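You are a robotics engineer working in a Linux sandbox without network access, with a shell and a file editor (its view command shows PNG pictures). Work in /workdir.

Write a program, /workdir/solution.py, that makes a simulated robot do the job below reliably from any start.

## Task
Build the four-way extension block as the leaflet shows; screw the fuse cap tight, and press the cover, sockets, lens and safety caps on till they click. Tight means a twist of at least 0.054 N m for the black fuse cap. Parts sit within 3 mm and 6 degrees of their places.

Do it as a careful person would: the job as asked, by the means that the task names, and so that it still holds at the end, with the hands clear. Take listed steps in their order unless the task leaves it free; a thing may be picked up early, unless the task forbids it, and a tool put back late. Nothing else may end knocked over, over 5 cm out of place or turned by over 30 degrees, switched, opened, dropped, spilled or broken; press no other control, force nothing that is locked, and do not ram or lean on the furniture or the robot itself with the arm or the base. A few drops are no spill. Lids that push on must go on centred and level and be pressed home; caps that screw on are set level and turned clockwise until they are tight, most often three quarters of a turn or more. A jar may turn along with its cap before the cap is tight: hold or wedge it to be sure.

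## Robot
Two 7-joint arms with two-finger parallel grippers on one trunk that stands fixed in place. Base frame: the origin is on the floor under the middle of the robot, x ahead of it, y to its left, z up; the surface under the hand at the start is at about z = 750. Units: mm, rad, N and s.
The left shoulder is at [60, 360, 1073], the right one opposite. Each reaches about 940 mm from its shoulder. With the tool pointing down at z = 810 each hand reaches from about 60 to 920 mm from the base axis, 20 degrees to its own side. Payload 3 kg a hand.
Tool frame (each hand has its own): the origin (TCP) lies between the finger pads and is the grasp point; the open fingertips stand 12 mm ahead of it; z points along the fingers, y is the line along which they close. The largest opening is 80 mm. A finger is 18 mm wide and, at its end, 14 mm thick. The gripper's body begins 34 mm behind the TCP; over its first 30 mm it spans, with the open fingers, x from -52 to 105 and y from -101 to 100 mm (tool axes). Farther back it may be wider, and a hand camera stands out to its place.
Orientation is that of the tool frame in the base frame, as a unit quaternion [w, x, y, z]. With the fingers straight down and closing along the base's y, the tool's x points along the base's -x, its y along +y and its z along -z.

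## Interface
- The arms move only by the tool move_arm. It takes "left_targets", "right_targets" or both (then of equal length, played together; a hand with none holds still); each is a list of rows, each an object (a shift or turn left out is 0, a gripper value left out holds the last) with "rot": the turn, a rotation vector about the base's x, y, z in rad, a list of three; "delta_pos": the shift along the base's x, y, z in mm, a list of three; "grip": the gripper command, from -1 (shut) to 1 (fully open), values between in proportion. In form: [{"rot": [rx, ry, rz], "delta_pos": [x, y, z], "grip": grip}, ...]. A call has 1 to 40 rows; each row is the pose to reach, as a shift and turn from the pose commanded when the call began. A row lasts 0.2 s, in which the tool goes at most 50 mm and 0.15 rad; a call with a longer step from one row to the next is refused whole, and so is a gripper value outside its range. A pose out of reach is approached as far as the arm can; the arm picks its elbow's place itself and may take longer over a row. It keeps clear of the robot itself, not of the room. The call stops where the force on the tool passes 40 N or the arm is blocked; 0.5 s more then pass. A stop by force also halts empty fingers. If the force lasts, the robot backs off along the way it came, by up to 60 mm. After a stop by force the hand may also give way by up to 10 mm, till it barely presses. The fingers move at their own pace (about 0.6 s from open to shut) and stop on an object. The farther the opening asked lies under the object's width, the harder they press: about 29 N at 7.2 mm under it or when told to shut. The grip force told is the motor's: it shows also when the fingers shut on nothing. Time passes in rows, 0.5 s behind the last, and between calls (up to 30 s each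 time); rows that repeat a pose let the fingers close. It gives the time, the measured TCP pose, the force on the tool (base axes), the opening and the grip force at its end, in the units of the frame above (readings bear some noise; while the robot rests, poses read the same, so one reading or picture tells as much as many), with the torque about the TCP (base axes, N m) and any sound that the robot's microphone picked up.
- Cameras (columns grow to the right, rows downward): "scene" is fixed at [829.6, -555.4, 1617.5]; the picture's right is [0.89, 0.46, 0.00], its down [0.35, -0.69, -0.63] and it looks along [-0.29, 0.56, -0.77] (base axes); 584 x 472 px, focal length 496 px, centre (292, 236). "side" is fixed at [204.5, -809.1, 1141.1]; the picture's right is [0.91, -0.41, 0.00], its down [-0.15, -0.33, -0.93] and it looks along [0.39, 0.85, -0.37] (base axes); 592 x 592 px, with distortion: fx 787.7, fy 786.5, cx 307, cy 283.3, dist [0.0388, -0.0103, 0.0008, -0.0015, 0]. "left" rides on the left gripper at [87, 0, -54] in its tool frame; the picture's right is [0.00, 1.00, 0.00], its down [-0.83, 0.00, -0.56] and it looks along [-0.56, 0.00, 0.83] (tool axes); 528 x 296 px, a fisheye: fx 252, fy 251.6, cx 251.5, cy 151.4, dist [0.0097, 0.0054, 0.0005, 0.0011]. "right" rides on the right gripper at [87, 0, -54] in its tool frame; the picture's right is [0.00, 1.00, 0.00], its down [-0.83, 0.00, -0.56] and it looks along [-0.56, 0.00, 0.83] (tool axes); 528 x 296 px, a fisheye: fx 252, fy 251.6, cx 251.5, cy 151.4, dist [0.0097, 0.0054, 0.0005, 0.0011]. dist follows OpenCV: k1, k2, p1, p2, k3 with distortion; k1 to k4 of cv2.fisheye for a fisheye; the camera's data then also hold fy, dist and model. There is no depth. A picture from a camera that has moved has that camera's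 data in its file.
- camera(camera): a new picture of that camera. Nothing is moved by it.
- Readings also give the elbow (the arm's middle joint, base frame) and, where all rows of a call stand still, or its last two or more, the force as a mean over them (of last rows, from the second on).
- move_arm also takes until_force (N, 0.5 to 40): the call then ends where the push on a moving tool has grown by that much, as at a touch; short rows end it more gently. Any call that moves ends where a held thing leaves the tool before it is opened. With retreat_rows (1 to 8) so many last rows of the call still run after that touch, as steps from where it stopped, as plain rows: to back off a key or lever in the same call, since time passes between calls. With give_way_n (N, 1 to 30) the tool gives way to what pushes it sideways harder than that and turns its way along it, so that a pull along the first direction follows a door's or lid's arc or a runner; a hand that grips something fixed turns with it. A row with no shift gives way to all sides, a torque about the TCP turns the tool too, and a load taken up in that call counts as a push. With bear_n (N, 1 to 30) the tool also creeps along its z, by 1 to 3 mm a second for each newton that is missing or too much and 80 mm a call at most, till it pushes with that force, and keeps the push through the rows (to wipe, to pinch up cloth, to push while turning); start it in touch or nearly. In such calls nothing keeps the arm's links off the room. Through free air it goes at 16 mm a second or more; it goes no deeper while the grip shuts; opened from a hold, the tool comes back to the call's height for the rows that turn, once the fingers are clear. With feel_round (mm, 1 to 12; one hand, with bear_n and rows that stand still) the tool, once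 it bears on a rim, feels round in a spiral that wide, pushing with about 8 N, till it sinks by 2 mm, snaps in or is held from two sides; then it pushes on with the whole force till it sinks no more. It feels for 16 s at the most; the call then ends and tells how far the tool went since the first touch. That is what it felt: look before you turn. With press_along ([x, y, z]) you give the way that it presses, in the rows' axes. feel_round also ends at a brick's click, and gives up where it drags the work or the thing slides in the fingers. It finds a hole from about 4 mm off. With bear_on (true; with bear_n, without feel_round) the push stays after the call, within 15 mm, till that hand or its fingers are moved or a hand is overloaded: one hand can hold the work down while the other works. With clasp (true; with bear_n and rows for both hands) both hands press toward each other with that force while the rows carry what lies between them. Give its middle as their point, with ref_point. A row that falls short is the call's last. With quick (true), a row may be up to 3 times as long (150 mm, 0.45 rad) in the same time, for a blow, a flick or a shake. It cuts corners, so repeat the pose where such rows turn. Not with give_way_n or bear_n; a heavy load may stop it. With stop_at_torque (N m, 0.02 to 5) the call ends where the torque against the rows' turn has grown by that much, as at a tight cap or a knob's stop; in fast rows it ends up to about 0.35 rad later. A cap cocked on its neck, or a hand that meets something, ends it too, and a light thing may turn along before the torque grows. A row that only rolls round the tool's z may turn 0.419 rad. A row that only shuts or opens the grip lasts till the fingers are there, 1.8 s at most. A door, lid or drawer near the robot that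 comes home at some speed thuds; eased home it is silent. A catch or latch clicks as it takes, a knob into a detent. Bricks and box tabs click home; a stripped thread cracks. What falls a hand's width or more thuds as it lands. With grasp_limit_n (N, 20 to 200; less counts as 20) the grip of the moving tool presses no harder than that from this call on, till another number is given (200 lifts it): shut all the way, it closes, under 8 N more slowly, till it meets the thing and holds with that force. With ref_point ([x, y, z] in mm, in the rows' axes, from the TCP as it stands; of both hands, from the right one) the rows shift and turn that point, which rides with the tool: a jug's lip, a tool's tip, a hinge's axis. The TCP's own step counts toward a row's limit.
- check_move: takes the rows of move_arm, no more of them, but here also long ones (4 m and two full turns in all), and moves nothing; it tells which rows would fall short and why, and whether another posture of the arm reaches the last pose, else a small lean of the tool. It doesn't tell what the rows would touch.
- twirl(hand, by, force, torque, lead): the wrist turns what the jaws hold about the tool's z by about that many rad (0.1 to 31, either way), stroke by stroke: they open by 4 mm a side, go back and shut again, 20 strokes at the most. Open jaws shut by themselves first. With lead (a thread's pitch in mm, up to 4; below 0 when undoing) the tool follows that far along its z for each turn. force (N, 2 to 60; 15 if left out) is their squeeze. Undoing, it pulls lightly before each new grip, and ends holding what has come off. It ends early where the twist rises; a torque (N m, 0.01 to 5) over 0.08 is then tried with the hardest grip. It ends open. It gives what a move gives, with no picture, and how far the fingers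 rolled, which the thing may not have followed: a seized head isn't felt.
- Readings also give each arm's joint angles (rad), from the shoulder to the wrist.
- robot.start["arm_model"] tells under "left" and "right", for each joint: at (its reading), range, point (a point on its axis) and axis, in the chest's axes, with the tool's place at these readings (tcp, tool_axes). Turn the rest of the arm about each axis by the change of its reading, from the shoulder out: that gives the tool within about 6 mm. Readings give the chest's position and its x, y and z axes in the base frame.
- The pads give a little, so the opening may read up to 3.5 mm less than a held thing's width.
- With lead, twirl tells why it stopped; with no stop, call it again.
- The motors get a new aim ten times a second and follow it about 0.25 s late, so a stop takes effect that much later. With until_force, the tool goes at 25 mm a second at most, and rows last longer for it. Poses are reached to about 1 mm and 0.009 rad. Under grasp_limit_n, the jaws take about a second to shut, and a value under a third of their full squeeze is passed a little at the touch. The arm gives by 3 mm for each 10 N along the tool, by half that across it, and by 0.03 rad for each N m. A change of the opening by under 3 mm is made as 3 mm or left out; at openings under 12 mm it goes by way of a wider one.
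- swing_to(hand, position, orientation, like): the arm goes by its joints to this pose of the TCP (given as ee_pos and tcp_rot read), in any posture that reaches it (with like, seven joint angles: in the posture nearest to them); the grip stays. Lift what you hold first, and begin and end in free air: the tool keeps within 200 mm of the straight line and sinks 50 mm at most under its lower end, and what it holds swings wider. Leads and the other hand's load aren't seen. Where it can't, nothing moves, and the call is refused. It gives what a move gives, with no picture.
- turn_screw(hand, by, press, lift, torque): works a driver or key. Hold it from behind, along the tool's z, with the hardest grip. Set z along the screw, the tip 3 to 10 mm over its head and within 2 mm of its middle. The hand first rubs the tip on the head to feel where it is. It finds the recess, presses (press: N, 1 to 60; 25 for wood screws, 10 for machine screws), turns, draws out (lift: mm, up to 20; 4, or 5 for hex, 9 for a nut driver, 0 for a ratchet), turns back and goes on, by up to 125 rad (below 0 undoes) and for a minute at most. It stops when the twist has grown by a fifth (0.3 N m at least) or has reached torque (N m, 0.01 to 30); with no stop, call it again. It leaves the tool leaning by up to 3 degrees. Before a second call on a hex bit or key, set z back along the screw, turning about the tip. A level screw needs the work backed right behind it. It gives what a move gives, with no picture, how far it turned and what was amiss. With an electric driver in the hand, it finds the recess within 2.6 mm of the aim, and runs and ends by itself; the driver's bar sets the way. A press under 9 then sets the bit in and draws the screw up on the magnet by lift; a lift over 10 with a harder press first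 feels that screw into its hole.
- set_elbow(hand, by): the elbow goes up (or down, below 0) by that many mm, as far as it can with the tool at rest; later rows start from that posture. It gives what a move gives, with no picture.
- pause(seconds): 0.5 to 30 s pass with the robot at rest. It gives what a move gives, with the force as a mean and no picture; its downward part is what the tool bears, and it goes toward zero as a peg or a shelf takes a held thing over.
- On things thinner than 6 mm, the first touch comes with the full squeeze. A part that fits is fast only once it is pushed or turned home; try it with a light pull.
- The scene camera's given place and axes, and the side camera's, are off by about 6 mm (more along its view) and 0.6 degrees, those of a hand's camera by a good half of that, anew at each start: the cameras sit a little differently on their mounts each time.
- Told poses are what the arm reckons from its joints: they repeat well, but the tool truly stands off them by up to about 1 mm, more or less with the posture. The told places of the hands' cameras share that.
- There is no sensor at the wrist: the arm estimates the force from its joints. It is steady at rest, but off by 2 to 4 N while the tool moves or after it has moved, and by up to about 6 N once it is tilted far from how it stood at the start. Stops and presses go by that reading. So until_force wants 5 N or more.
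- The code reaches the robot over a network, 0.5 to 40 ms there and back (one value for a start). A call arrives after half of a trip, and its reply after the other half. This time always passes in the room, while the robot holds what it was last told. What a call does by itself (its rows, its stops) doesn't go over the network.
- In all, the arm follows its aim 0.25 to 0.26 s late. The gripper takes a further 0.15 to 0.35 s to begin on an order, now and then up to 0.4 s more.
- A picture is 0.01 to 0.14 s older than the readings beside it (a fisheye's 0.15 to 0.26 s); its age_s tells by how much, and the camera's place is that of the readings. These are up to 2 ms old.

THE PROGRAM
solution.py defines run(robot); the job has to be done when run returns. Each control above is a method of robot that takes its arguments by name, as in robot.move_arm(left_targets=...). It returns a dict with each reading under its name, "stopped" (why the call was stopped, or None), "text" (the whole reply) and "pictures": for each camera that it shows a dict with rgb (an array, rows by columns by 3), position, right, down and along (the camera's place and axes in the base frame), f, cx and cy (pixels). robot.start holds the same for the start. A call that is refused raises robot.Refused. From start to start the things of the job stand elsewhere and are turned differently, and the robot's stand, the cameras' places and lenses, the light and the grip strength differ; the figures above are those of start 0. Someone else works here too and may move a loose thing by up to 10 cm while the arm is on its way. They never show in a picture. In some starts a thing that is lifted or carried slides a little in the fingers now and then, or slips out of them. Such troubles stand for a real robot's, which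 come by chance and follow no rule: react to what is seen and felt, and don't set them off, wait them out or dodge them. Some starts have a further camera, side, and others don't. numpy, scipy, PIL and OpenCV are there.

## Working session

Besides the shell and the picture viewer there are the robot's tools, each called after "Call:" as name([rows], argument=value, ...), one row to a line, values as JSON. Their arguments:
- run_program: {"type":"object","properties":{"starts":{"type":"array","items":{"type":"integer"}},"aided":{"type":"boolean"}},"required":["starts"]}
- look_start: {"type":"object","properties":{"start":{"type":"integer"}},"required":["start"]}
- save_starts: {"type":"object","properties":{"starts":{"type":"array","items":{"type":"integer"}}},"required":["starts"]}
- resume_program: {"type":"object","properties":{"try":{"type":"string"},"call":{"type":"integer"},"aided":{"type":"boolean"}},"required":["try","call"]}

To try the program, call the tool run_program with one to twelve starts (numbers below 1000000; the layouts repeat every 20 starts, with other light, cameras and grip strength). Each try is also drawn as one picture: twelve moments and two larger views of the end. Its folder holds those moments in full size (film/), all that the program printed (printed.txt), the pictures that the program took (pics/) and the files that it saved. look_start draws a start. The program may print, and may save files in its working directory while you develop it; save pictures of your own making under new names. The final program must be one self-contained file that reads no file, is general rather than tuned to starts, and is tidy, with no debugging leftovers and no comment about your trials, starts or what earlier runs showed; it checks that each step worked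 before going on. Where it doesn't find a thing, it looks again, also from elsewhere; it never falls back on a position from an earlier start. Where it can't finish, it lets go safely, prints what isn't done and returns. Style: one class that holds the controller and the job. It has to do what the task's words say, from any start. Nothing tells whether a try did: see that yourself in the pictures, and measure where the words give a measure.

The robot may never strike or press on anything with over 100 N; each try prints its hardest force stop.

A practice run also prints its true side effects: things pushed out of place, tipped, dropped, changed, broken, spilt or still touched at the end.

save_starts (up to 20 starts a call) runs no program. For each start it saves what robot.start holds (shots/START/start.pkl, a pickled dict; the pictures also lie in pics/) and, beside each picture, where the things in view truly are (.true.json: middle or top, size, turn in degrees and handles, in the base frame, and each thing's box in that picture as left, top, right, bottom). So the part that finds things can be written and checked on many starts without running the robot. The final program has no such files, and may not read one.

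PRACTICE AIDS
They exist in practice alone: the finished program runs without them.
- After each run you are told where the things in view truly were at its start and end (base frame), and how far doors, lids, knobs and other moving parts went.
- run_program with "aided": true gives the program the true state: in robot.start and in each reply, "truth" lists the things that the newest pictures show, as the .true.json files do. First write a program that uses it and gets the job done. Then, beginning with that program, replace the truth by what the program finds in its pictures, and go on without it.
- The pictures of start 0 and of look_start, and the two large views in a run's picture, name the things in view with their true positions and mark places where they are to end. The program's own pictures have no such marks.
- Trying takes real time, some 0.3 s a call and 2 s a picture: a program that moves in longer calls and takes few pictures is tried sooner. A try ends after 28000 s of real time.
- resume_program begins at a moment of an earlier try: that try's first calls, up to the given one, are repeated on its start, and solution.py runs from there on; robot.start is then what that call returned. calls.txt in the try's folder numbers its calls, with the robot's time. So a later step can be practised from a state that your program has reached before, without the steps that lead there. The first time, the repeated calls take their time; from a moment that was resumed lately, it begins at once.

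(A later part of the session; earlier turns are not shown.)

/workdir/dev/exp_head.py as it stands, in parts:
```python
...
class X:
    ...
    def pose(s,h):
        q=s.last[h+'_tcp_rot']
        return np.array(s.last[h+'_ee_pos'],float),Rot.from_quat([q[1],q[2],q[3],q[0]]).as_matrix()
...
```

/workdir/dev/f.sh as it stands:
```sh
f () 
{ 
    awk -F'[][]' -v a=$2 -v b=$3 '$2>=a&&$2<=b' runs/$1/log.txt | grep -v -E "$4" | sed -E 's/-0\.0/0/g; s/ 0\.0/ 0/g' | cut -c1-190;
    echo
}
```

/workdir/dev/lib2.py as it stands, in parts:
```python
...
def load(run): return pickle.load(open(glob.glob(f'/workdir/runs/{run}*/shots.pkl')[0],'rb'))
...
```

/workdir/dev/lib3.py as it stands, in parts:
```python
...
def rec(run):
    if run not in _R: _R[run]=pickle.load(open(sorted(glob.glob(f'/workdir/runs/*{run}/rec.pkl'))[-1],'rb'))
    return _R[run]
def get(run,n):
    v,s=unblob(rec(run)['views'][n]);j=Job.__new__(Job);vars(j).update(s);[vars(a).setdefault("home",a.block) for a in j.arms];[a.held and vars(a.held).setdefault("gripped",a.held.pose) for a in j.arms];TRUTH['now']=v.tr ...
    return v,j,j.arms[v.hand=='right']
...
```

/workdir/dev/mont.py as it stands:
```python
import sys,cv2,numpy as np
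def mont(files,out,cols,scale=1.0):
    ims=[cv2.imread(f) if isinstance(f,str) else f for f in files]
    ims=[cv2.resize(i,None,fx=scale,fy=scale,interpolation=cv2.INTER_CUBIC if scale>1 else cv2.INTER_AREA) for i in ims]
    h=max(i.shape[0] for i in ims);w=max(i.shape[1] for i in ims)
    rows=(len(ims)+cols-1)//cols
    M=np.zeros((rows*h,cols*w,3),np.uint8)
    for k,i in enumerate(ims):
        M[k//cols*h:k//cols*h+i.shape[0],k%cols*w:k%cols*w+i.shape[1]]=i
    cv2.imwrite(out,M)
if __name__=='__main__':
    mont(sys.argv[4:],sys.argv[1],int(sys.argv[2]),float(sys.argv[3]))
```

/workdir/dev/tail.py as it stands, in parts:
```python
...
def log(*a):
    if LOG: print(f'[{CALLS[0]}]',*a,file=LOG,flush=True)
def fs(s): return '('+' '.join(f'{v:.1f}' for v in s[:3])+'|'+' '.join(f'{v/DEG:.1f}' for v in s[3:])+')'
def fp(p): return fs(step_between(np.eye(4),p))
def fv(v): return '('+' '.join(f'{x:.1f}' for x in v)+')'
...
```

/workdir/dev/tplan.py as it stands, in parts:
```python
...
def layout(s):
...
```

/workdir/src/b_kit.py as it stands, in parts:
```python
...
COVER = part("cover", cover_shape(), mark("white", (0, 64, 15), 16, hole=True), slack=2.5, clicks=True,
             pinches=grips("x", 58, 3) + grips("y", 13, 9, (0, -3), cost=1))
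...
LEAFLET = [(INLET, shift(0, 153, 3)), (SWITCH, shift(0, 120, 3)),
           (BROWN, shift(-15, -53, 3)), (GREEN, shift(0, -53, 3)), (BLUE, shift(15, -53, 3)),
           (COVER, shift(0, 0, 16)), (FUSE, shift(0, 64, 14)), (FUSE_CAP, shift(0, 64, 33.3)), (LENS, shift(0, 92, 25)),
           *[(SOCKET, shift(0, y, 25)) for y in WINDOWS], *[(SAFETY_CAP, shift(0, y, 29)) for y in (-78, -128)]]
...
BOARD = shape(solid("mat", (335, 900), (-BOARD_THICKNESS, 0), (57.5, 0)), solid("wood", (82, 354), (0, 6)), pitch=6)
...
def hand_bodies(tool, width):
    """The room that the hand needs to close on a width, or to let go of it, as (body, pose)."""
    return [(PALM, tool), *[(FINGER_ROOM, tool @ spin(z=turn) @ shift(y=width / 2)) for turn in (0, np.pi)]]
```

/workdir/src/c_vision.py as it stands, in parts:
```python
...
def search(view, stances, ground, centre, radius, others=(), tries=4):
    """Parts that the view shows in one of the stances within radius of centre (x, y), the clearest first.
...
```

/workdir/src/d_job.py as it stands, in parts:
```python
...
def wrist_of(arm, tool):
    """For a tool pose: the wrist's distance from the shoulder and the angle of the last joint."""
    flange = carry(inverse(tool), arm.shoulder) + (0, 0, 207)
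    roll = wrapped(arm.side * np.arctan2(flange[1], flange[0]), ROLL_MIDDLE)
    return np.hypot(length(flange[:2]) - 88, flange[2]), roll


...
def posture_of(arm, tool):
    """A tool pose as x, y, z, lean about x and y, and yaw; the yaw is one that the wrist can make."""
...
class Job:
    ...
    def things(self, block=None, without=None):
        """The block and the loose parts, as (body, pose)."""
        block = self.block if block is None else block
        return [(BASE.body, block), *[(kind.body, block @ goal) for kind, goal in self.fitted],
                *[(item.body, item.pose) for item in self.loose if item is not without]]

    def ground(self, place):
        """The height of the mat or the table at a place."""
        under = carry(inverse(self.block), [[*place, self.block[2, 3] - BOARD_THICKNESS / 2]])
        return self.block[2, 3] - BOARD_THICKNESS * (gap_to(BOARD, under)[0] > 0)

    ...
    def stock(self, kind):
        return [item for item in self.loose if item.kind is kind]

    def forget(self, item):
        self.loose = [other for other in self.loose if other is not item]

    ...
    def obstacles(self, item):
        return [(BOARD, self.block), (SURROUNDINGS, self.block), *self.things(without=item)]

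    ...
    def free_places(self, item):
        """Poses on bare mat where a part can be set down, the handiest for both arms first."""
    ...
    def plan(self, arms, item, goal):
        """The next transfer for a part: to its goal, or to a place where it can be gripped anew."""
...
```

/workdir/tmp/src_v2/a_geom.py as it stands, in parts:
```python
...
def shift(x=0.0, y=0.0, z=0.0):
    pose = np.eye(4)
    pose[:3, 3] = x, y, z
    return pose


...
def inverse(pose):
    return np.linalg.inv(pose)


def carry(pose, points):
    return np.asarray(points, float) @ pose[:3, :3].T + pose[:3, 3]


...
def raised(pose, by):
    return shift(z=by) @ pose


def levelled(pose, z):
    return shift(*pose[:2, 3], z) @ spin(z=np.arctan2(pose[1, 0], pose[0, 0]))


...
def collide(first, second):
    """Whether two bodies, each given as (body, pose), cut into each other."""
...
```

Call:
run_program(starts=[79,62,85,83], aided=true)

```text
start 79: the program ran to its end; ended at 1609 s after 987 calls; force stops 0; side effects: none; picture: runs/017_start79/film.png
truly, at the start (base frame, mm): black mains inlet middle [656.0, 532.0, 773.0], turned 176.0 degrees; brown contact rail middle [525.0, 405.0, 778.0], turned -90.0 degrees; green contact rail middle [575.0, 405.0, 778.0], turned -90.0 degrees; blue contact rail middle [625.0, 405.0, 778.0], turned -90.0 degrees; red push switch middle [695.0, 375.0, 779.0], turned -90.0 degrees; cartridge fuse middle [695.0, 320.0, 778.0], turned -90.0 degrees; white extension block cover middle [690.0, 100.0, 769.0], turned -90.0 degrees; black fuse cap middle [700.0, -120.0, 770.0], turned -90.0 degrees; orange pilot lens middle [700.0, -175.0, 777.0], turned -90.0 degrees; grey socket insert middle [436.0,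 -133.0, 757.0], turned -28.0 degrees; grey socket insert middle [535.0, -205.0, 769.0], turned -90.0 degrees; grey socket insert middle [617.0, -130.0, 769.0], turned -90.0 degrees; grey socket insert middle [617.0, -205.0, 769.0], turned -90.0 degrees; yellow safety cap middle [455.0, -233.0, 762.0], turned 143.0 degrees; yellow safety cap middle [617.0, -280.0, 776.0], turned -90.0 degrees; white extension block base middle [580.0, 100.0, 778.0], turned -90.0 degrees
truly, at the end (base frame, mm): black mains inlet middle [580.0, 253.0, 776.0], turned -89.0 degrees; brown contact rail middle [565.0, 47.0, 775.0], turned -90.0 degrees; green contact rail middle [580.0, 47.0, 775.0], turned -90.0 degrees; blue contact rail middle [595.0, 47.0, 775.0], turned -90.0 degrees; red push switch middle [580.0, 221.0, 782.0], turned 90.0 degrees; cartridge fuse middle [580.0, 164.0, 792.0], turned -105.0 degrees; white extension block cover middle [580.0, 100.0, 786.0], turned -90.0 degrees; black fuse cap middle [580.0, 164.0, 804.0], turned -60.0 degrees; orange pilot lens middle [580.0, 192.0, 796.0], turned -42.0 degrees; grey socket insert middle [465.0, -107.0, 765.0], turned 0.0 degrees; grey socket insert middle [580.0, -28.0, 794.0], turned -90.0 degrees; grey socket insert middle [580.0, 22.0, 794.0], turned -90.0 degrees; grey socket insert middle [580.0, 72.0, 794.0], turned -90.0 degrees; yellow safety cap middle [455.0, -233.0, 762.0], turned 143.0 degrees; yellow safety cap middle [617.0, -280.0, 776.0], turned -90.0 degrees; white extension block base middle [580.0, 100.0, 778.0], turned -90.0 degrees
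Stopped: the socket could not be fitted. Not fitted: socket, safety cap, safety cap.

start 62: the program ran to its end; ended at 843 s after 566 calls; force stops 0; side effects: none; picture: runs/017_start62/film.png
truly, at the start (base frame, mm): black mains inlet middle [695.0, 340.0, 773.0], turned -90.0 degrees; brown contact rail middle [525.0, 305.0, 778.0], turned -90.0 degrees; green contact rail middle [575.0, 305.0, 778.0], turned -90.0 degrees; blue contact rail middle [625.0, 305.0, 778.0], turned -90.0 degrees; red push switch middle [735.0, 427.0, 779.0], turned 12.0 degrees; cartridge fuse middle [695.0, 220.0, 778.0], turned -90.0 degrees; white extension block cover middle [690.0, 0.0, 769.0], turned -90.0 degrees; black fuse cap middle [700.0, -220.0, 770.0], turned -90.0 degrees; orange pilot lens middle [700.0, -275.0, 777.0], turned -90.0 degrees; grey socket insert middle [535.0, -230.0, 769.0], turned -90.0 degrees; grey socket insert middle [437.0, -315.0, 757.0], turned -107.0 degrees; grey socket insert middle [617.0, -230.0, 769.0], turned -90.0 degrees; grey socket insert middle [617.0, -305.0, 769.0], turned -90.0 degrees; yellow safety cap middle [535.0, -380.0, 776.0], turned -90.0 degrees; yellow safety cap middle [617.0, -380.0, 776.0], turned -90.0 degrees; white extension block base middle [580.0, 0.0, 778.0], turned -90.0 degrees
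truly, at the end (base frame, mm): black mains inlet middle [580.0, 154.0, 776.0], turned -90.0 degrees; brown contact rail middle [565.0, -52.0, 775.0], turned -90.0 degrees; green contact rail middle [580.0, -52.0, 775.0], turned -90.0 degrees; blue contact rail middle [595.0, -52.0, 775.0], turned -90.0 degrees; red push switch middle [580.0, 121.0, 782.0], turned -90.0 degrees; cartridge fuse middle [580.0, 65.0, 792.0], turned -102.0 degrees; white extension block cover middle [580.0, 0.0, 786.0], turned -90.0 degrees; black fuse cap middle [580.0, 64.0, 804.0], turned -60.0 degrees; orange pilot lens middle [580.0, 92.0, 796.0], turned -44.0 degrees; grey socket insert middle [580.0, -28.0, 794.0], turned -90.0 degrees; grey socket insert middle [580.0, -128.0, 794.0], turned -90.0 degrees; grey socket insert middle [580.0, -78.0, 794.0], turned -90.0 degrees; grey socket insert middle [580.0, 22.0, 794.0], turned -90.0 degrees; yellow safety cap middle [580.0, -78.0, 803.0], turned -90.0 degrees; yellow safety cap middle [580.0, -128.0, 803.0], turned -90.0 degrees
The extension block is built.

start 85: the program ran to its end; ended at 1249 s after 800 calls; force stops 0; side effects: none; picture: runs/017_start85/film.png
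truly, at the start (base frame, mm): black mains inlet middle [588.0, 420.0, 773.0], turned 128.0 degrees; brown contact rail middle [525.0, 305.0, 778.0], turned -90.0 degrees; green contact rail middle [458.0, 56.0, 760.0], turned 95.0 degrees; blue contact rail middle [625.0, 305.0, 778.0], turned -90.0 degrees; red push switch middle [695.0, 275.0, 779.0], turned -90.0 degrees; cartridge fuse middle [695.0, 220.0, 778.0], turned -90.0 degrees; white extension block cover middle [690.0, 0.0, 769.0], turned -90.0 degrees; black fuse cap middle [700.0, -220.0, 770.0], turned -90.0 degrees; orange pilot lens middle [700.0, -275.0, 777.0], turned -90.0 degrees; grey socket insert middle [535.0, -230.0, 769.0], turned -90.0 degrees; grey socket insert middle [446.0, -285.0, 759.0], turned -81.0 degrees; grey socket insert middle [617.0, -230.0, 769.0], turned -90.0 degrees; grey socket insert middle [617.0, -305.0, 769.0], turned -90.0 degrees; yellow safety cap middle [443.0, -338.0, 762.0], turned -95.0 degrees; yellow safety cap middle [617.0, -380.0, 776.0], turned -90.0 degrees; white extension block base middle [580.0, 0.0, 778.0], turned -90.0 degrees
truly, at the end (base frame, mm): black mains inlet middle [580.0, 153.0, 776.0], turned -90.0 degrees; brown contact rail middle [566.0, -52.0, 775.0], turned -90.0 degrees; green contact rail middle [580.0, -52.0, 775.0], turned 90.0 degrees; blue contact rail middle [595.0, -52.0, 775.0], turned -90.0 degrees; red push switch middle [580.0, 121.0, 782.0], turned -90.0 degrees; cartridge fuse middle [580.0, 65.0, 792.0], turned -105.0 degrees; white extension block cover middle [580.0, 1.0, 786.0], turned -90.0 degrees; black fuse cap middle [580.0, 65.0, 804.0], turned -59.0 degrees; orange pilot lens middle [580.0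, 93.0, 796.0], turned -44.0 degrees; grey socket insert middle [581.0, -127.0, 794.0], turned -90.0 degrees; grey socket insert middle [580.0, 23.0, 794.0], turned -90.0 degrees; grey socket insert middle [580.0, -77.0, 794.0], turned -90.0 degrees; grey socket insert middle [580.0, -27.0, 794.0], turned -90.0 degrees; yellow safety cap middle [581.0, -127.0, 803.0], turned 90.0 degrees; yellow safety cap middle [580.0, -77.0, 803.0], turned -90.0 degrees
The extension block is built.

start 83: the program ran to its end; ended at 1242 s after 711 calls; force stops 0; side effects: none; picture: runs/017_start83/film.png
truly, at the start (base frame, mm): black mains inlet middle [853.0, 429.0, 773.0], turned 9.0 degrees; brown contact rail middle [675.0, 305.0, 778.0], turned -90.0 degrees; green contact rail middle [725.0, 305.0, 778.0], turned -90.0 degrees; blue contact rail middle [775.0, 305.0, 778.0], turned -90.0 degrees; red push switch middle [782.0, 431.0, 779.0], turned -20.0 degrees; cartridge fuse middle [845.0, 220.0, 778.0], turned -90.0 degrees; white extension block cover middle [840.0, 0.0, 769.0], turned -90.0 degrees; black fuse cap middle [850.0, -220.0, 770.0], turned -90.0 degrees; orange pilot lens middle [850.0, -275.0, 777.0], turned -90.0 degrees; grey socket insert middle [583.0, -298.0, 757.0], turned -117.0 degrees; grey socket insert middle [685.0, -305.0, 769.0], turned -90.0 degrees; grey socket insert middle [767.0, -230.0, 769.0], turned -90.0 degrees; grey socket insert middle [767.0, -305.0, 769.0], turned -90.0 degrees; yellow safety cap middle [588.0, -176.0, 762.0], turned 18.0 degrees; yellow safety cap middle [767.0, -380.0, 776.0], turned -90.0 degrees; white extension block base middle [730.0, 0.0, 778.0], turned -90.0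 degrees
truly, at the end (base frame, mm): black mains inlet middle [730.0, 153.0, 776.0], turned -90.0 degrees; brown contact rail middle [715.0, -53.0, 775.0], turned -90.0 degrees; green contact rail middle [730.0, -54.0, 775.0], turned -90.0 degrees; blue contact rail middle [745.0, -53.0, 775.0], turned -90.0 degrees; red push switch middle [729.0, 120.0, 782.0], turned -90.0 degrees; cartridge fuse middle [845.0, 220.0, 778.0], turned -90.0 degrees; white extension block cover middle [918.0, -35.0, 769.0], turned -91.0 degrees; black fuse cap middle [850.0, -220.0, 770.0], turned -90.0 degrees; orange pilot lens middle [850.0, -275.0, 777.0], turned -90.0 degrees; grey socket insert middle [583.0, -298.0, 757.0], turned -117.0 degrees; grey socket insert middle [685.0, -305.0, 769.0], turned -90.0 degrees; grey socket insert middle [767.0, -230.0, 769.0], turned -90.0 degrees; grey socket insert middle [767.0, -305.0, 769.0], turned -90.0 degrees; yellow safety cap middle [588.0, -176.0, 762.0], turned 18.0 degrees; yellow safety cap middle [767.0, -380.0, 776.0], turned -90.0 degrees
Stopped: the cover could not be fitted. Not fitted: cover, fuse, fuse cap, lens, socket, socket, socket, socket, safety cap, safety cap.
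```

```bash
cd /workdir && python3 dev/ev.py 017; source dev/f.sh; grep -n "=====" runs/017_start83/log.txt | tail -3;  grep -n "=====" runs/017_start79/log.txt | tail -3
```

```text
62 E376 inlet0:rubx3@111 | brownrail2:rub@171 | greenrail3:rubx2@200 | cover5:rub@256 | fusecap7:yaw@[-60.0] | socket9:rubx16@378 | socket10:TAKE@403,exam@421,rub@444 | socket11:rubx2@475
79 E427 inlet0:TAKE@90,exam@110 | bluerail4:LOST@232,PINCH@232,TAKE@232,exam@251,lean@258,rescue@258 | cover5:rub@339 | fusecap7:yaw@[-60.0] | socket9:LOST@450,MOUNT@452,EXAM@470,rub@493 | socket12:EXAMx2@603
83 E379 bluerail4:rub@220 | cover5:TAKEx2@238,examx10@289,stockx10@289
85 E377 inlet0:rubx4@112 | cover5:TAKE@243,ERRpinch@249(0.4 -22.7 0.2),ERRheldx5@258(0.2 -23.3 -0.2),rubx116@265,INSx5@284,slidx5@288(-0.3 0.0 -0.3|-0.0 2.2 0.0),MOUNT@344 | fusecap7:yaw@[-59.0] | socket9:rub@556 | socket11:rub@614 | socket12:lean@629,relay@629 | safetycap13:ERRpinch@676(-1.8 -3.4 1.3),examx2@728,PINCH@743,TAKE@743
153:[170] ===== green rail 3 cpu 68
181:[197] ===== blue rail 4 cpu 73
211:[226] ===== cover 5 cpu 78
470:[500] ===== socket 10 cpu 144
498:[527] ===== socket 11 cpu 149
527:[555] ===== socket 12 cpu 154
```

```bash
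cd /workdir && source dev/f.sh; f 017_start83 226 330 "~|spot (sw|gr|bl|br|sa|so|le|in|fu)"; f 017_start79 225 300 "~|spot (sw|gr|br|sa|so|le|in|fu)"
```

```text
[226]  block 0.68>0.68 (730.0 -0.7 762.6|0 0 0.4) T-err(0.0 0.3 1.0) yaw 0 Ttilt 0
[226]  inspect 0.64>0.64 (0.1 0.3 0|0.0 0 0.1) misfit 0.4 T-err(-0.1 -0.3 0.2) yaw 0 Ttilt 0
[226] ===== cover 5 cpu 78
[234]  confirm True 0.82 0.82 (840.3 -0.6 762.5|0.0 0 0.1)
[238]  settle 0.21>0.22 (840.2 -0.6 762.1|0 0 0)
[238]  TAKE FAILED 00
[241]  confirm True 00 0.55 (918.0 -35.3 762.5|0 0 -0.5)
[241]  TAKE FAILED 06
[289]  EXAMINE True cover tilt 0 (918.4 -34.8 768.7) T-err(0.4 0.2 -0.3) yaw 0 Ttilt 0
[289] spot cover 0.34 (918.4 -34.8 761.2|0.2 -0.1 -0.8)

[227]  settle 0.55>0.56 (625.0 404.8 768.6|0.0 0 -0.1)
[227]  pinch left final cost 0.5 w16 s0.57 (625.0 354.8 793.1|0.0 0 0) -> (595.1 -2.8 789.9|0.0 0 0.1) T-err(0.0 -0.2 0.2) yaw -0 Ttilt 0
[230]    pinch/lower l t350 (625.5 355.1 792.8) F (-0.7 0.5 0.7) op 25.4 E307  
[231]    grasp/set_opening l t351 (625.1 354.8 792.9) F (-0.2 0.8 -0.1) op 15.0 E307  
[232]    pinch/rise l t352 (625.0 354.3 818.3) F (0.3 0.6 -0.9) op 0 E310 stopped in row 2 (left hand): the held thing left the tool; the commanded pose is now the measured one 
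[232]  PINCH FAILED
[232]  TAKE FAILED 0.57
[251]  EXAMINE True blue rail tilt 93 (634.8 402.9 768.2) T-err(1.8 0.9 -0.8) yaw -175 Ttilt 105
[251] spot blue rail 0.61 (625.2 402.9 768.7|0.1 93.3 -0.5)
[254]  confirm True 0.37 0.37 (624.9 402.6 768.7|0.0 93.3 -0.5)
[258]  settle 0.34<<0.55 (623.9 402.8 772.0|0.1 106.4 -0.3)
[258]  pinch left RESCUE cost 21.7 w3 s0.59 (628.3 452.9 780.6|-0.1 16.4 89.9) -> (550.0 -1.5 999.5|0.0 0 0) T-err(0.4 0.8 0.3) yaw -180 Ttilt 105
[261]    pinch/lower l t400 (628.7 452.6 780.5) F (-0.8 1.4 0.4) op 12.3 E334  
[262]    grasp/set_opening l t401 (628.4 452.5 780.9) F (-2.0 2.1 0.6) op 2.7 E335  
[263]  handover w16 cost 0.5 (450.0 -24.5 990.0|90.0 0 -90.0)
[269]    hand_over r t414 (451.5 -53.2 989.6) F (1.1 2.1 -2.1) op 30.2 E-320  
[272]    hand_over/lower r t418 (449.6 -24.4 989.9) F (1.7 0.8 -3.1) op 30.2 E-311  
[273]    grasp/set_opening r t419 (450.3 -24.5 990.0) F (2.1 0.7 -2.6) op 15.0 E-311  
[274]    hand_over/set_opening l t420 (550.4 -1.8 999.6) F (0.0 -0.2 -0.6) op 12.7 E251  
[275]    hand_over l t421 (550.1 -1.4 1079.4) F (-1.1 1.2 -1.3) op 12.7 E269  
[282]  held 0.59>0.61 0.59>0.60 (-0.2 0 -0.2|-0.1 0 0) T-err(0.1 0.2 0) yaw 0 Ttilt 1
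[282]  block 0.64>0.63 (580.5 100.5 762.9|0.0 0 -0.2) T-err(-0.5 0.5 1.2) yaw -0 Ttilt 0
[283]    set_down/lower r t436 (504.1 -28.5 786.7) F (0.4 0.4 -0.5) op 15.0 E-179 touch 
[284]    set_down/release r t436 (503.4 -29.3 786.5) F (0.0 0.4 -0.4) op 15.0 E-180  
[285]    release/set_opening r t438 (503.5 -29.2 786.6) F (0.1 0.7 -0.5) op 23.0 E-180  
[289]  confirm True 0.62 0.62 (503.6 20.7 762.4|0.0 0 0)
[292]  settle 0.67>0.68 (503.6 20.8 762.4|0.0 0 0)
[292]  pinch right final cost 0.5 w16 s0.71 (503.6 -29.2 786.9|0.0 0 -0.1) -> (595.1 -2.8 789.9|0.0 0 0.1) T-err(0.6 -0.2 0) yaw -0 Ttilt 0
[295]    pinch/lower r t452 (503.7 -28.9 787.0) F (-1.2 0.1 -0.4) op 25.0 E-181  
[296]    grasp/set_opening r t453 (503.7 -28.9 786.9) F (-1.3 0.1 -0.3) op 15.0 E-181  
```

```bash
cd /workdir && source dev/f.sh; f 017_start79 440 475 "~"; f 017_start79 555 700 "~|spot (sw|gr|br|sa|le|in|fu)"; f 017_start85 230 262 "~"; f 017_start85 335 375 "~";  f 017_start85 660 760 "~"
```

```text
[441]  confirm True 0.62 0.62 (436.4 -132.9 750.5|0 0 62.3)
[444]  settle 0.63>0.62 (436.1 -133.0 750.5|0 0 -117.6)
[444]  pinch right final cost 0.5 w48 s0.71 (436.0 -133.0 770.0|0.0 0 -27.6) -> (580.2 -27.9 806.9|0.0 0 90.1) T-err(0 0 0.5) yaw 0 Ttilt 0
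[447]    pinch/lower r t735 (436.0 -132.5 769.8) F (-0.3 2.8 0) op 56.9 E-225  
[448]    grasp/set_opening r t737 (436.1 -132.5 769.8) F (-0.2 2.7 0) op 47.5 E-225  
[450]    bring/travel r t740 (484.1 -98.0 843.9) F (0.2 0.9 -1.3) op 18.7 E-253 stopped in row 8 (right hand): the held thing left the tool; the commanded pose is now the measured one 
[452]  MOUNT FAILED
[470]  EXAMINE False socket tilt 0 (468.8 -107.0 757.5) T-err(3.8 0 -7.5) yaw 1 Ttilt 33
[470] spot socket NONE
[474]  confirm True 0.70 0.70 (535.2 -204.9 762.5|0 0 0.2)

[555]  block 0.78>0.78 (580.2 100.7 762.2|0.0 0 0.1) T-err(0.2 0.7 0.5) yaw 0 Ttilt 0
[555]  inspect 0.82>0.82 (0 0.2 -0.1|0.0 0 0.2) misfit 0.3 T-err(0.1 0.1 0.4) yaw 0 Ttilt 0
[555] ===== socket 12 cpu 154
[603]  EXAMINE False socket tilt 0 (468.2 -110.7 757.5) T-err(3.2 -3.7 -7.5) yaw -7 Ttilt 32
[603] spot socket NONE
[650]  EXAMINE False socket tilt 0 (465.2 -110.1 757.5) T-err(0.2 -3.1 -7.5) yaw -4 Ttilt 32
[650] spot socket NONE
[678] spot socket NONE

[230]    insert/lower l t328 (596.6 -103.1 790.3) F (-1.0 -1.5 1.1) op 15.0 E154 touch 
[231]    mount/release l t329 (596.6 -103.1 790.3) F (-1.2 -1.4 1.1) op 15.0 E154  
[232]    release/set_opening l t330 (596.5 -103.2 790.6) F (-1.4 -0.6 0.1) op 23.0 E154  
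[235]  block 0.73>0.73 (581.1 -0.1 762.3|0 0 0.1) T-err(1.1 -0.1 0.7) yaw 0 Ttilt 0
[235]  inspect 0.63>0.64 (0 -0.1 0|0 0 0.2) misfit 0.3 T-err(-0.2 0.4 -0.2) yaw 0 Ttilt 0
[235] ===== cover 5 cpu 75
[239]  confirm True 0.75 0.75 (690.1 0.7 762.1|0.0 0 0)
[243]  settle 0.27>0.27 (690.3 0.3 761.6|0.0 0 -0.1)
[243]  TAKE FAILED 02
[246]  confirm True 07 0.35 (745.9 28.9 762.1|0 0 -179.9)
[249]  settle 0.39>0.39 (746.3 28.4 761.7|0.0 0 0.2)
[249]  pinch left final cost 0.7 w58 s0.41 (746.4 28.3 776.7|0.0 0 -89.8) -> (579.7 0.4 793.1|0 0 -89.9) T-err(0.4 -22.7 0.2) yaw 0 Ttilt 0
[253]    pinch/lower l t364 (746.6 28.0 776.4) F (-1.3 -1.2 2.7) op 67.6 E201  
[254]    grasp/set_opening l t366 (746.5 27.9 776.3) F (-1.4 -1.2 2.4) op 57.6 E201  
[258]  held 0.30>0.30 0.30>0.32 0.30>0.33 (-0.1 0 -0.1|0 0 0) T-err(0.2 -23.3 -0.2) yaw -0 Ttilt 0
[258]  block 00>0.00 (581.1 -0.1 762.3|0 0 0.1) T-err(1.1 -0.1 0.7) yaw 0 Ttilt 0
[262]  held 0.36>0.35 0.36>0.35 0.36>0.35 (0.5 0 -0.1|0 0 0) T-err(0.5 -22.6 -0.2) yaw -0 Ttilt 0
[262]  block 00>0.00 (581.1 -0.1 762.3|0 0 0.1) T-err(1.1 -0.1 0.7) yaw 0 Ttilt 0
[262]  seat (581.1 -1.0 792.8)

[335]    insert/rub l t457 (579.3 -1.5 796.5) F (1.0 -0.1 4.0) op 57.6 E201  
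[336]    insert/rub l t458 (578.4 -0.1 796.6) F (1.6 -1.5 3.7) op 57.6 E201  
[336]  INSERT FAILED
[340]  held 09>0.11 09>0.11 09<<0.38 (1.8 0 -0.4|0 2.5 0) T-err(0.0 -23.1 -1.3) yaw 0 Ttilt 2
[340]  block 0.61>0.73 (578.2 -0.1 762.5|0.0 0 0.3) 
[341]    set_down/lower l t466 (744.1 28.9 775.7) F (-0.7 1.9 1.3) op 57.6 E218 touch 
[342]    set_down/release l t467 (744.1 28.7 775.7) F (-1.0 1.5 1.1) op 57.6 E218  
[343]    release/set_opening l t468 (743.3 29.1 775.7) F (-0.2 1.9 0.6) op 65.6 E218  
[344]  MOUNT FAILED
[347]  confirm True 0.46 0.81 (742.7 52.8 762.1|0.0 0 0.8)
[350]  settle 0.89>0.90 (743.0 52.5 761.5|0.0 0 0.8)
[350]  pinch left final cost 0.7 w58 s0.94 (743.1 52.7 776.5|0.0 0 -89.2) -> (579.7 0.4 793.1|0 0 -89.9) T-err(0.1 0.7 0) yaw -0 Ttilt 0
[353]    pinch/lower l t484 (743.4 52.4 776.2) F (-0.6 0.4 2.6) op 67.6 E214  
[354]    grasp/set_opening l t486 (743.4 52.5 776.0) F (-1.1 0.4 2.0) op 57.6 E214  
[358]  held 0.45>0.46 0.45>0.46 0.45>0.47 (-0.4 0.1 -0.2|0.0 0 0.1) T-err(0.3 -0.5 -0.6) yaw 0 Ttilt 0
[358]  block 00>0.00 (578.2 -0.1 762.5|0.0 0 0.3) T-err(-1.8 -0.1 0.9) yaw 0 Ttilt 0
[362]  held 0.56>0.57 0.56>0.57 0.56>0.58 (-0.3 0.1 -0.2|0.0 0 0) T-err(0.6 0.1 0) yaw 0 Ttilt 0
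[362]  block 00>0.00 (578.2 -0.1 762.5|0.0 0 0.3) T-err(-1.8 -0.1 0.9) yaw 0 Ttilt 0
[362]  seat (578.2 0 792.8)
[363]    mount/insert l t495 (578.7 0 804.7) F (1.1 0.5 1.1) op 57.6 E194  
[364]    insert/lower l t497 (578.9 0.2 797.4) F (2.2 1.8 3.8) op 57.6 E191 touch 
[365]    insert/rub l t498 (578.1 0.4 797.0) F (4.2 1.3 5.5) op 57.6 E192  
[366]    insert/rub l t499 (578.8 0.3 797.1) F (0.7 1.6 6.7) op 57.6 E192  
[367]    insert/rub l t500 (578.6 -0.7 797.2) F (1.2 2.9 6.9) op 57.6 E192  
[368]    insert/rub l t501 (578.1 -1.2 796.9) F (2.7 1.5 5.7) op 57.6 E191  
[369]    insert/rub l t502 (577.7 0.7 797.1) F (2.1 0 4.4) op 57.6 E192  
[370]    insert/rub l t503 (577.9 1.2 796.9) F (0.4 -0.8 5.7) op 57.6 E193  
[371]    insert/rub l t504 (579.3 1.3 797.0) F (-1.7 0.4 7.0) op 57.6 E193  
[372]    insert/rub l t506 (580.3 -1.2 797.0) F (-1.2 2.8 7.6) op 57.6 E192  
[373]    insert/rub l t507 (579.2 -2.1 797.1) F (0.5 2.6 7.5) op 57.6 E192  
[374]    insert/rub l t508 (577.8 -2.3 797.1) F (3.6 1.0 5.7) op 57.6 E191  
[375]    insert/rub l t509 (576.8 -0.7 797.6) F (4.7 -0.3 5.0) op 57.6 E193  

[661]  held 0.64>0.64 0.64>0.65 0.64>0.65 (-0.8 -0.1 0.1|0 0 0) T-err(-0.4 1.0 -0.2) yaw 0 Ttilt 0
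[661]  block 0.77>0.77 (579.1 1.5 761.6|0 0 0.2) T-err(-0.9 1.5 0) yaw 0 Ttilt 0
[661]  seat (578.9 22.8 805.9)
[662]    mount/insert r t1016 (579.0 22.8 814.7) F (1.0 2.4 0.3) op 47.6 E-192  
[663]    insert/lower r t1018 (579.3 23.0 807.3) F (0.4 1.6 0.9) op 47.6 E-191 touch 
[664]    press/lower r t1023 (579.4 23.4 806.1) F (-0.3 1.1 2.2) op 47.6 E-191 touch ['heard: snap']
[665]    mount/release r t1023 (579.4 23.4 806.1) F (-0.5 1.4 1.3) op 47.6 E-191  
[666]    release/set_opening r t1025 (579.5 23.4 804.8) F (0.8 1.6 1.0) op 55.6 E-191  
[669]  block 0.85>0.86 (579.7 1.8 761.5|0 0 0.4) T-err(-0.3 0.8 -0.1) yaw 0 Ttilt 0
[669]  inspect 0.80>0.81 (0 0.4 -0.3|0 0 0.2) misfit 0.5 T-err(-0.4 -0.6 0.1) yaw 0 Ttilt 0
[669] ===== safety cap 13 cpu 185
[673]  confirm True 0.28 0.28 (442.5 -334.0 750.1|0.0 0 -2.9)
[676]  settle 0.22>0.24 (442.5 -334.1 750.1|0.0 0 -2.8)
[676]  pinch right final cost 0.4 w11.5 s0.15 (442.2 -334.4 777.1|0.0 0 -2.7) -> (579.8 -77.6 818.1|0 0 0.1) T-err(-1.8 -3.4 1.3) yaw 1 Ttilt 33
[679]    pinch/lower r t1043 (441.8 -334.1 781.9) F (0.2 2.0 2.2) op 20.0 E-306 touch 
[728]  EXAMINE True safety cap tilt 0 (617.2 -378.9 776.3) T-err(0.2 1.1 0.3) yaw -0 Ttilt 0
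[743]  EXAMINE True safety cap tilt 34 (443.3 -331.1 760.6) T-err(0.3 -0.1 0.6) yaw -1 Ttilt 33
[743] spot safety cap 0.73 (617.2 -378.9 765.1|0.0 0 0)
[743] spot safety cap 0.60 (442.9 -337.3 751.4|1.6 51.6 168.9)
[743]  PINCH FAILED
[743]  TAKE FAILED 0.27
[747]  confirm True 0.54 0.61 (619.1 -377.3 762.1|0 0 1.8)
[750]  settle 0.60>0.64 (617.3 -379.1 765.0|0 0 0.6)
[750]  pinch right final cost 0.5 w11.5 s0.68 (617.3 -379.0 792.0|0 0 0.2) -> (579.8 -77.6 818.1|0 0 0.1) T-err(0.3 1.0 0.2) yaw 0 Ttilt 0
[753]    pinch/lower r t1180 (617.6 -379.2 792.1) F (0.5 2.8 -2.1) op 20.8 E-335  
[754]    grasp/set_opening r t1181 (617.1 -379.0 792.1) F (0.8 2.5 -1.3) op 11.0 E-335  
[758]  held 0.45>0.45 0.45>0.46 (-0.6 -0.1 0|0.0 0 0) T-err(0.3 1.0 -0.2) yaw -0 Ttilt 0
[758]  block 0.78>0.79 (579.2 1.4 761.6|0 0 0.4) T-err(-0.8 0.4 0) yaw 0 Ttilt 0
```

```bash
cd /workdir && cat > dev/sc.py <<'E'
import sys,glob,re,collections
S=collections.defaultdict(lambda:collections.defaultdict(list))
for p in sys.argv[1:]:
  for d in sorted(glob.glob(f'/workdir/runs/{p}*/log.txt')):
    for l in open(d):
        if '=====' in l: k=re.search(r'===== (.*?) \d',l).group(1).split()[-1] if 'rail' in l else re.search(r'===== (.*?) \d',l).group(1)
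        m=re.search(r'confirm True (\S+) (\S+)',l)
        if m: S[k]['conf'].append(float(m.group(2)))
        m=re.search(r'settle ([\d.]+)(>|<<)([\d.]+)',l)
        if m: S[k]['sett'].append(float(m.group(1) if m.group(2)=='>' else m.group(3)))
        m=re.search(r' pinch .* s([\d.]+) \(',l)
        if m: S[k]['2nd'].append(float(m.group(1)))
        m=re.search(r' held ([\d.]+)',l)
        if m: S[k]['held'].append(float(m.group(1)))
        m=re.search(r' inspect ([\d.]+)',l)
        if m: S[k]['insp'].append(float(m.group(1)))
for k,v in S.items():
    print(k,' | '.join(f"{n} "+' '.join(f'{x*100:.0f}' for x in sorted(a)[:4])+f' ..{sorted(a)[len(a)//2]*100:.0f}' for n,a in v.items()))
E
python3 dev/sc.py 013 014 015 016 017; for r in 013 016; do python3 dev/ev.py $r | grep -o -E "^[0-9]+ |[a-z]+[0-9]+:[^|]*(TAKE|PINCH)[^|]*" | tr '\n' ' ' | cut -c1-1500; echo; done
```

```text
inlet conf 39 40 41 42 ..60 | sett 27 27 28 28 ..59 | 2nd 28 28 30 34 ..70 | held 18 21 38 39 ..66 | insp 34 36 37 38 ..50
switch conf 49 50 51 52 ..56 | sett 50 55 55 56 ..60 | 2nd 57 59 59 60 ..65 | held 34 56 57 57 ..67 | insp 56 57 58 59 ..66
rail conf 37 41 42 43 ..51 | sett 41 41 42 42 ..51 | 2nd 39 40 40 42 ..53 | held 27 47 48 49 ..64 | insp 39 41 45 46 ..63
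cover conf 35 48 48 50 ..67 | sett 21 27 39 67 ..81 | 2nd 41 63 66 74 ..90 | held 9 11 13 28 ..63 | insp 65 67 73 86 ..90
fuse conf 43 44 44 45 ..50 | sett 49 50 50 51 ..54 | 2nd 51 52 53 54 ..57 | held 34 41 43 43 ..55 | insp 65 66 67 68 ..71
fuse cap conf 57 57 58 61 ..66 | sett 48 53 54 55 ..61 | 2nd 39 52 53 53 ..60 | held 36 52 55 56 ..72 | insp 40 62 63 65 ..72
lens conf 32 40 44 45 ..55 | sett 30 32 49 50 ..56 | 2nd 28 48 49 50 ..60 | held 0 0 1 5 ..49 | insp 0 0 28 32 ..47
socket conf 34 36 47 51 ..66 | sett 56 56 57 58 ..68 | 2nd 45 46 47 47 ..72 | held 5 13 23 24 ..54 | insp 31 33 34 36 ..78
safety cap conf 28 40 44 45 ..55 | sett 17 22 44 46 ..58 | 2nd 15 40 47 48 ..64 | held 44 44 44 45 ..52 | insp 61 61 61 61 ..65
61  62  cover5:TAKEx9@243  lens8:LOST@434,thud@434,MOUNT@436,TAKEx3@446 64  socket12:lean@449,PINCH@456,TAKEx2@456 65  cover5:TAKEx10@240 66  cover5:TAKE@233,rubx14@260  fusecap7:TAKE@322,yaw@[-76.0]  67  68  70  71  73  75  76  switch1:TAKE@118  

77  78  79  socket11:LOST@416,MOUNT@424,TAKEx3@441,rub@482  socket12:TAKE@530 80  81  82  83  85  inlet0:TAKEx10@94 88  89  92  94  socket10:PINCH@463,TAKEx2@463,rubx2@491  
```

```bash
cd /workdir/dev && cat > fz.py <<'E'
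from lib3 import *
from tplan import layout
rng=np.random.default_rng(int(sys.argv[1]));N=int(sys.argv[2]);bad=tot=0
for s in map(int,sys.argv[3].split(',')):
  o=[]
  for n,(kind,goal) in enumerate(LEAFLET):
    if n in(10,11,14) or sys.argv[4:] and kind.name.replace(' ','_') not in sys.argv[4:]: continue
    j=layout(s)
    for k,g in LEAFLET[:n]: j.forget(j.stock(k)[int(rng.integers(len(j.stock(k))))])
    j.fitted=LEAFLET[:n];it=j.stock(kind)[int(rng.integers(len(j.stock(kind))))];p0=it.pose
    for _ in range(N):
        for _ in range(200):
            a=rng.uniform(0,6.3);d=rng.uniform(50,100);p=shift(d*np.cos(a),d*np.sin(a))@p0
            p=levelled(p,j.ground(p[:2,3]));C=carry(p,kind.body.corners)
            if len({j.ground(c[:2]) for c in C})>1: continue
            if not any(collide((kind.body,shift(x,y,.1)@p),t) for t in j.things(without=it)+[(BOARD,j.block)] for x,y in((8,8),(-8,8),(8,-8),(-8,-8),(0,0))): break
        else: continue
        it.pose=p;t0=time.process_time();w=j.plan(j.arms,it,goal);tot+=1
        if not w.arm or w.onward: o.append(f'{kind.name}{fv(p[:2,3])}'+('R' if w.arm else ''));bad+=not w.arm
  print(s,' '.join(o),flush=True)
print(bad,tot)
E
export OMP_NUM_THREADS=1; (timeout 560 python3 fz.py 1 3 3,13,16,0,5,10 > ../tmp/b1.txt 2>&1 &) ; timeout 560 python3 fz.py 2 3 8,7,14,1,6,4 > ../tmp/b2.txt 2>&1; sleep 20; cat ../tmp/b1.txt ../tmp/b2.txt
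```

```text
3 inlet(912.9 505.8) switch(738.6 509.2) cover(896.8 -42.9) cover(904.1 50.5) cover(902.2 -0.5)
13 inlet(840.8 555.2)
16 
0 
5 
10 inlet(829.8 407.2)
7 216
8 inlet(831.0 649.7) inlet(855.9 633.9) cover(920.7 111.8) fuse cap(922.0 -77.0) lens(933.5 -176.5)
7 
14 
1 
6 
4 inlet(839.7 460.5)
6 216
```

View /workdir/runs/017_start83/film.png

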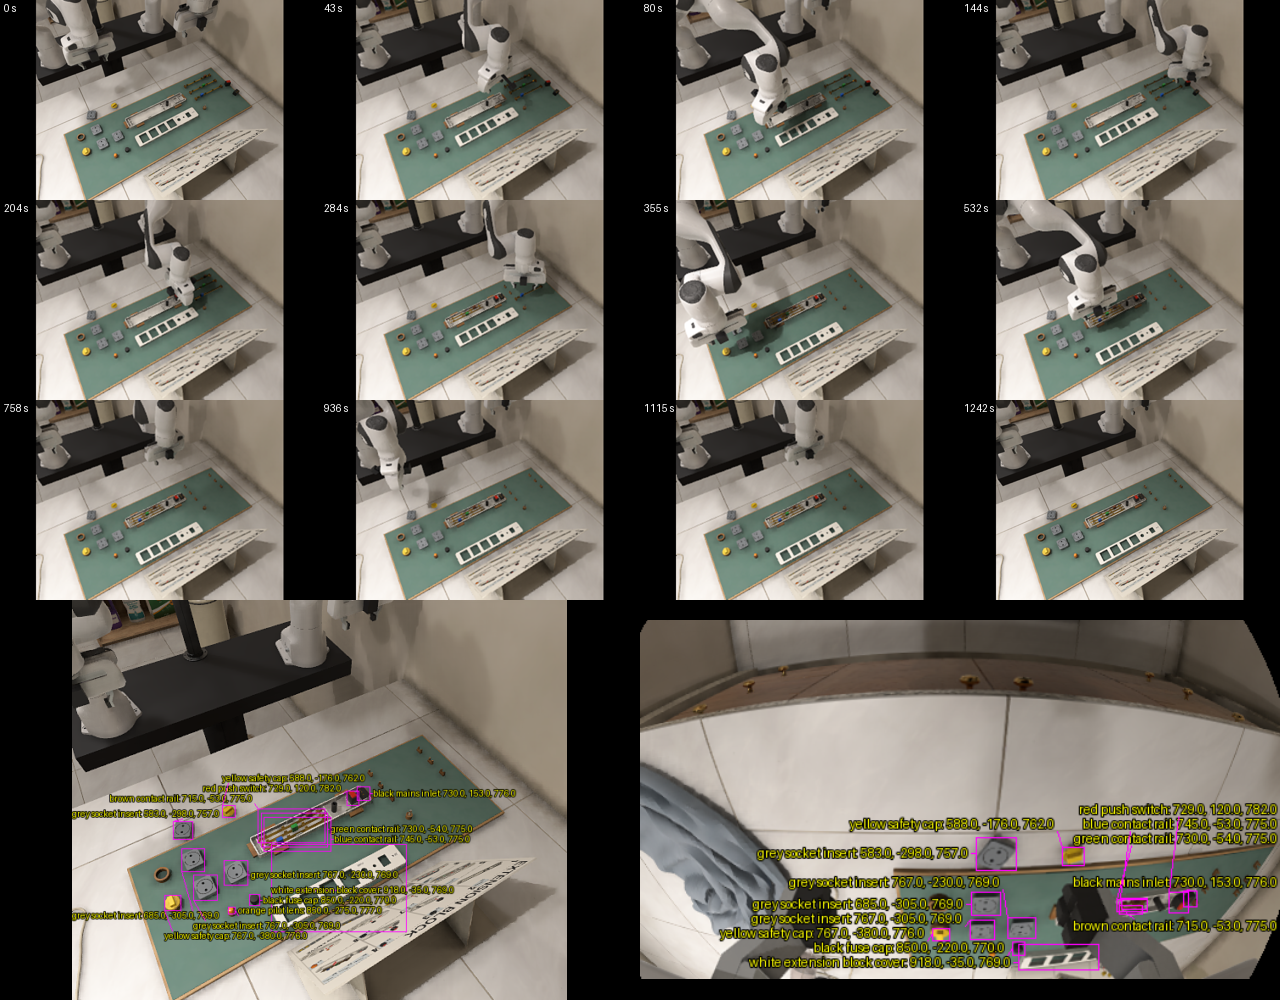

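```bash
cd /workdir/dev && cat > t9.py <<'E'
from lib3 import *
R=rec('017_start83');n=[n for n in sorted(R['views']) if n>290][0]
v,j,arm=get('017_start83',n)
it=j.stock(COVER)[0] if j.stock(COVER) else None
print(fp(it.pose));obs=j.obstacles(it)
for arm in j.arms[1:]:
  for g in COVER.grips:
    t=it.pose@g.frame;s,r=wrist_of(arm,t)
    if s<740: print(arm.name,g.width,fs(posture_of(arm,t)),f'{s:.0f} {wrist_of(arm,raised(t,60))[0]:.0f} {r:.2f}',[(i,k) for i,o in enumerate(obs) for k,h in enumerate(hand_bodies(t,g.width)) if collide(o,h)])
print([fv(carry(inverse(j.block),p[:3,3])) for p in j.free_places(it)])
st=pickle.load(open('../shots/0/start.pkl','rb'));m=st['arm_model']['right'];print({k:np.round(v,2).tolist() for k,v in m.items()})
E
python3 t9.py
```

```text
(918.4 -34.8 761.2|0.2 -0.1 -0.8)
['(120.0 0.0 0.0)', '(180.0 0.0 0.0)', '(180.0 -40.0 0.0)', '(180.0 40.0 0.0)', '(180.0 80.0 0.0)', '(180.0 -80.0 0.0)', '(180.0 120.0 0.0)', '(180.0 -120.0 0.0)', '(180.0 160.0 0.0)', '(180.0 -160.0 -0.0)', '(180.0 200.0 0.0)', '(180.0 -200.0 0.0)', '(180.0 240.0 0.0)', '(180.0 -240.0 0.0)', '(180.0 280.0 -0.0)', '(180.0 -280.0 0.0)', '(180.0 320.0 0.0)', '(180.0 -320.0 0.0)', '(180.0 360.0 0.0)', '(180.0 -360.0 0.0)', '(180.0 400.0 0.0)', '(180.0 -400.0 0.0)']Traceback (most recent call last):
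  File "/workdir/dev/t9.py", line 11, in <module>
    st=pickle.load(open('../shots/0/start.pkl','rb'));m=st['arm_model']['right'];print({k:np.round(v,2).tolist() for k,v in m.items()})
                                                                                          ~~~~~~~~^^^^^
    return _wrapfunc(a, 'round', decimals=decimals, out=out)
    return _wrapit(obj, method, *args, **kwds)
    result = getattr(arr, method)(*args, **kwds)
numpy._core._exceptions._UFuncOutputCastingError: Cannot cast ufunc 'multiply' output from dtype('float64') to dtype('bool') with casting rule 'same_kind'
```

```bash
cd /workdir && python3 -c "
import cv2,glob,numpy as np
ims=[cv2.resize(cv2.imread(glob.glob(f'shots/{s}/pics/*scene.png')[0]),(390,315)) for s in (0,1,3,4,7,8,10,13,14,16,18,19)]
cv2.imwrite('tmp/m.png',np.vstack([np.hstack(ims[i:i+4]) for i in (0,4,8)]))"
```

```text
(no output)
```

View /workdir/tmp/m.png

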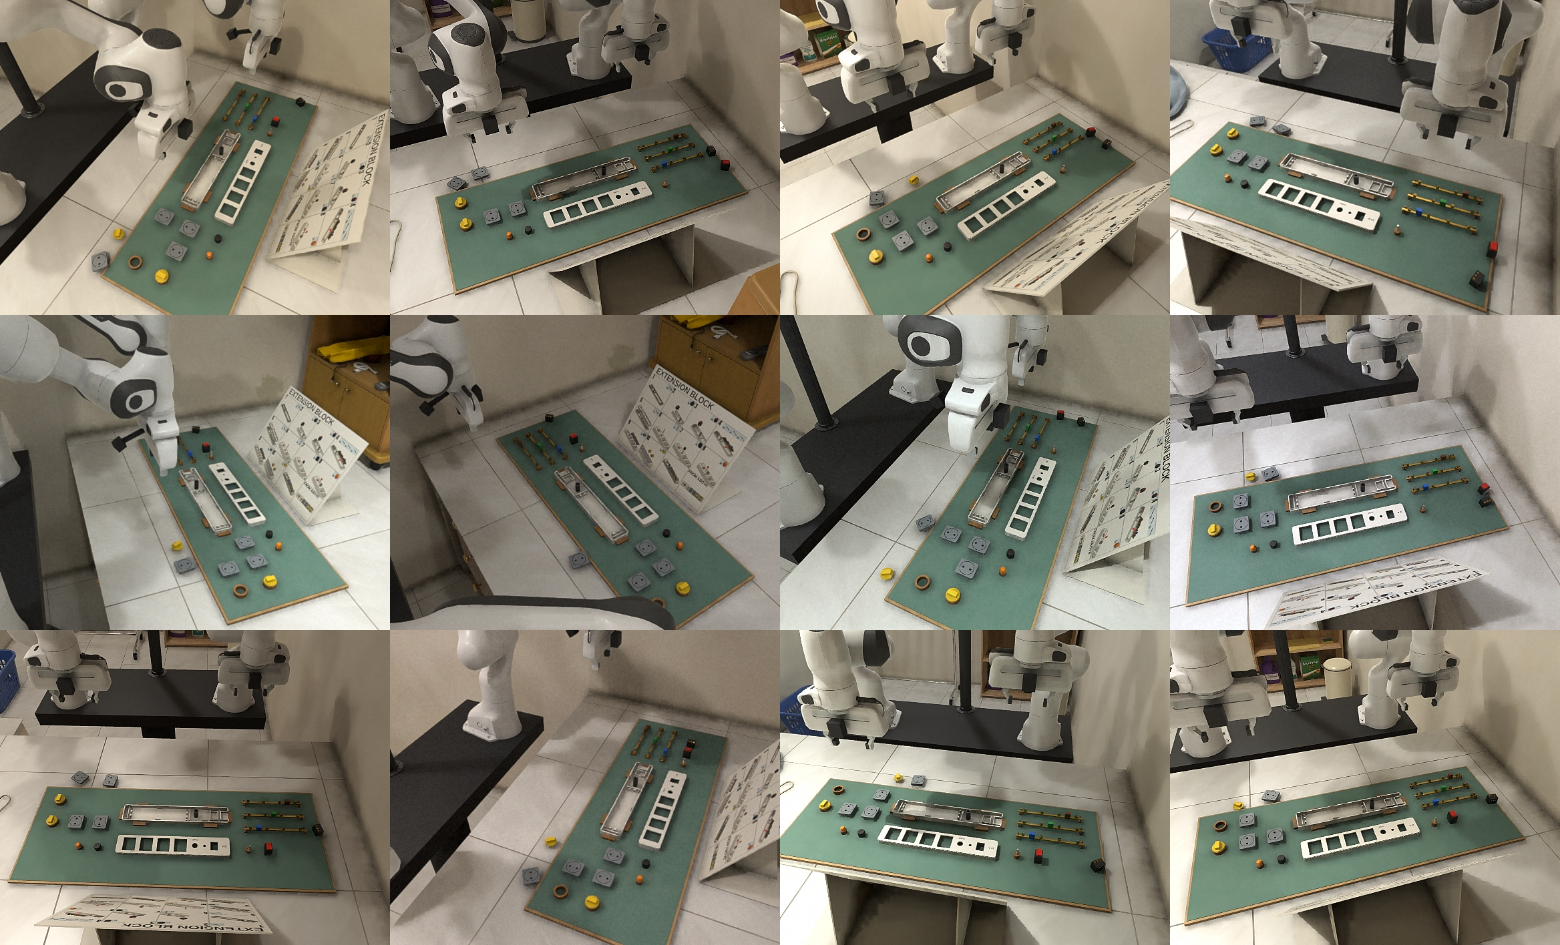

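```bash
cd /workdir && cat > dev/mv.py <<'E'
import sys,glob,re,numpy as np
for d in sorted(glob.glob('/workdir/runs/0[01]*/log.txt')):
    sp={};k=None;o=[];lost=False;seen=False
    for l in open(d):
        m=re.search(r'spot (.*?) [\d.]+ \((\S+) (\S+) (\S+)\|\S+ \S+ (\S+)\)',l)
        if m and k is None: sp.setdefault(m.group(1),[]).append(np.array(list(map(float,m.groups()[1:]))))
        if '=====' in l:
            mm=re.search(r'===== (.*?) \d',l);k=mm.group(1) if mm else '';seen=False
        m=re.search(r'settle .*\((\S+) (\S+) (\S+)\|\S+ \S+ (\S+)\)',l)
        if m and k in sp:
            p=np.array(list(map(float,m.groups())));q=min(sp[k],key=lambda q:np.hypot(*(p-q)[:2]))
            if np.hypot(*(p-q)[:2])>14 and not seen: o.append(f'{k} {np.round(p-q)}');seen=True
        if 'grasp/set' in l or 'pinch/set' in l:
            if float(re.search(r'op (\S+)',l).group(1))>2: seen=True
    if o: print(d.split('/')[-2],o)
E
python3 dev/mv.py; ls runs | wc -l
```

```text
010_start45 ['inlet [36.  7.  0.  2.]']
013_start66 ['fuse cap [  79.  -32.   -0. -165.]']
013_start73 ['socket [59. 36. 12. 31.]']
013_start76 ['switch [  70.  -59.    0. -211.]']
016_start88 ['fuse [136.  84.  -0. 180.]']
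016_start94 ['fuse [ 138.   84.    0. -180.]']
017_start62 ['socket [-65. -12.  -0.   8.]']
017_start79 ['inlet [ 54. -53.  -0.   5.]']
017_start85 ['cover [56. 28. -0.  0.]']
59
```

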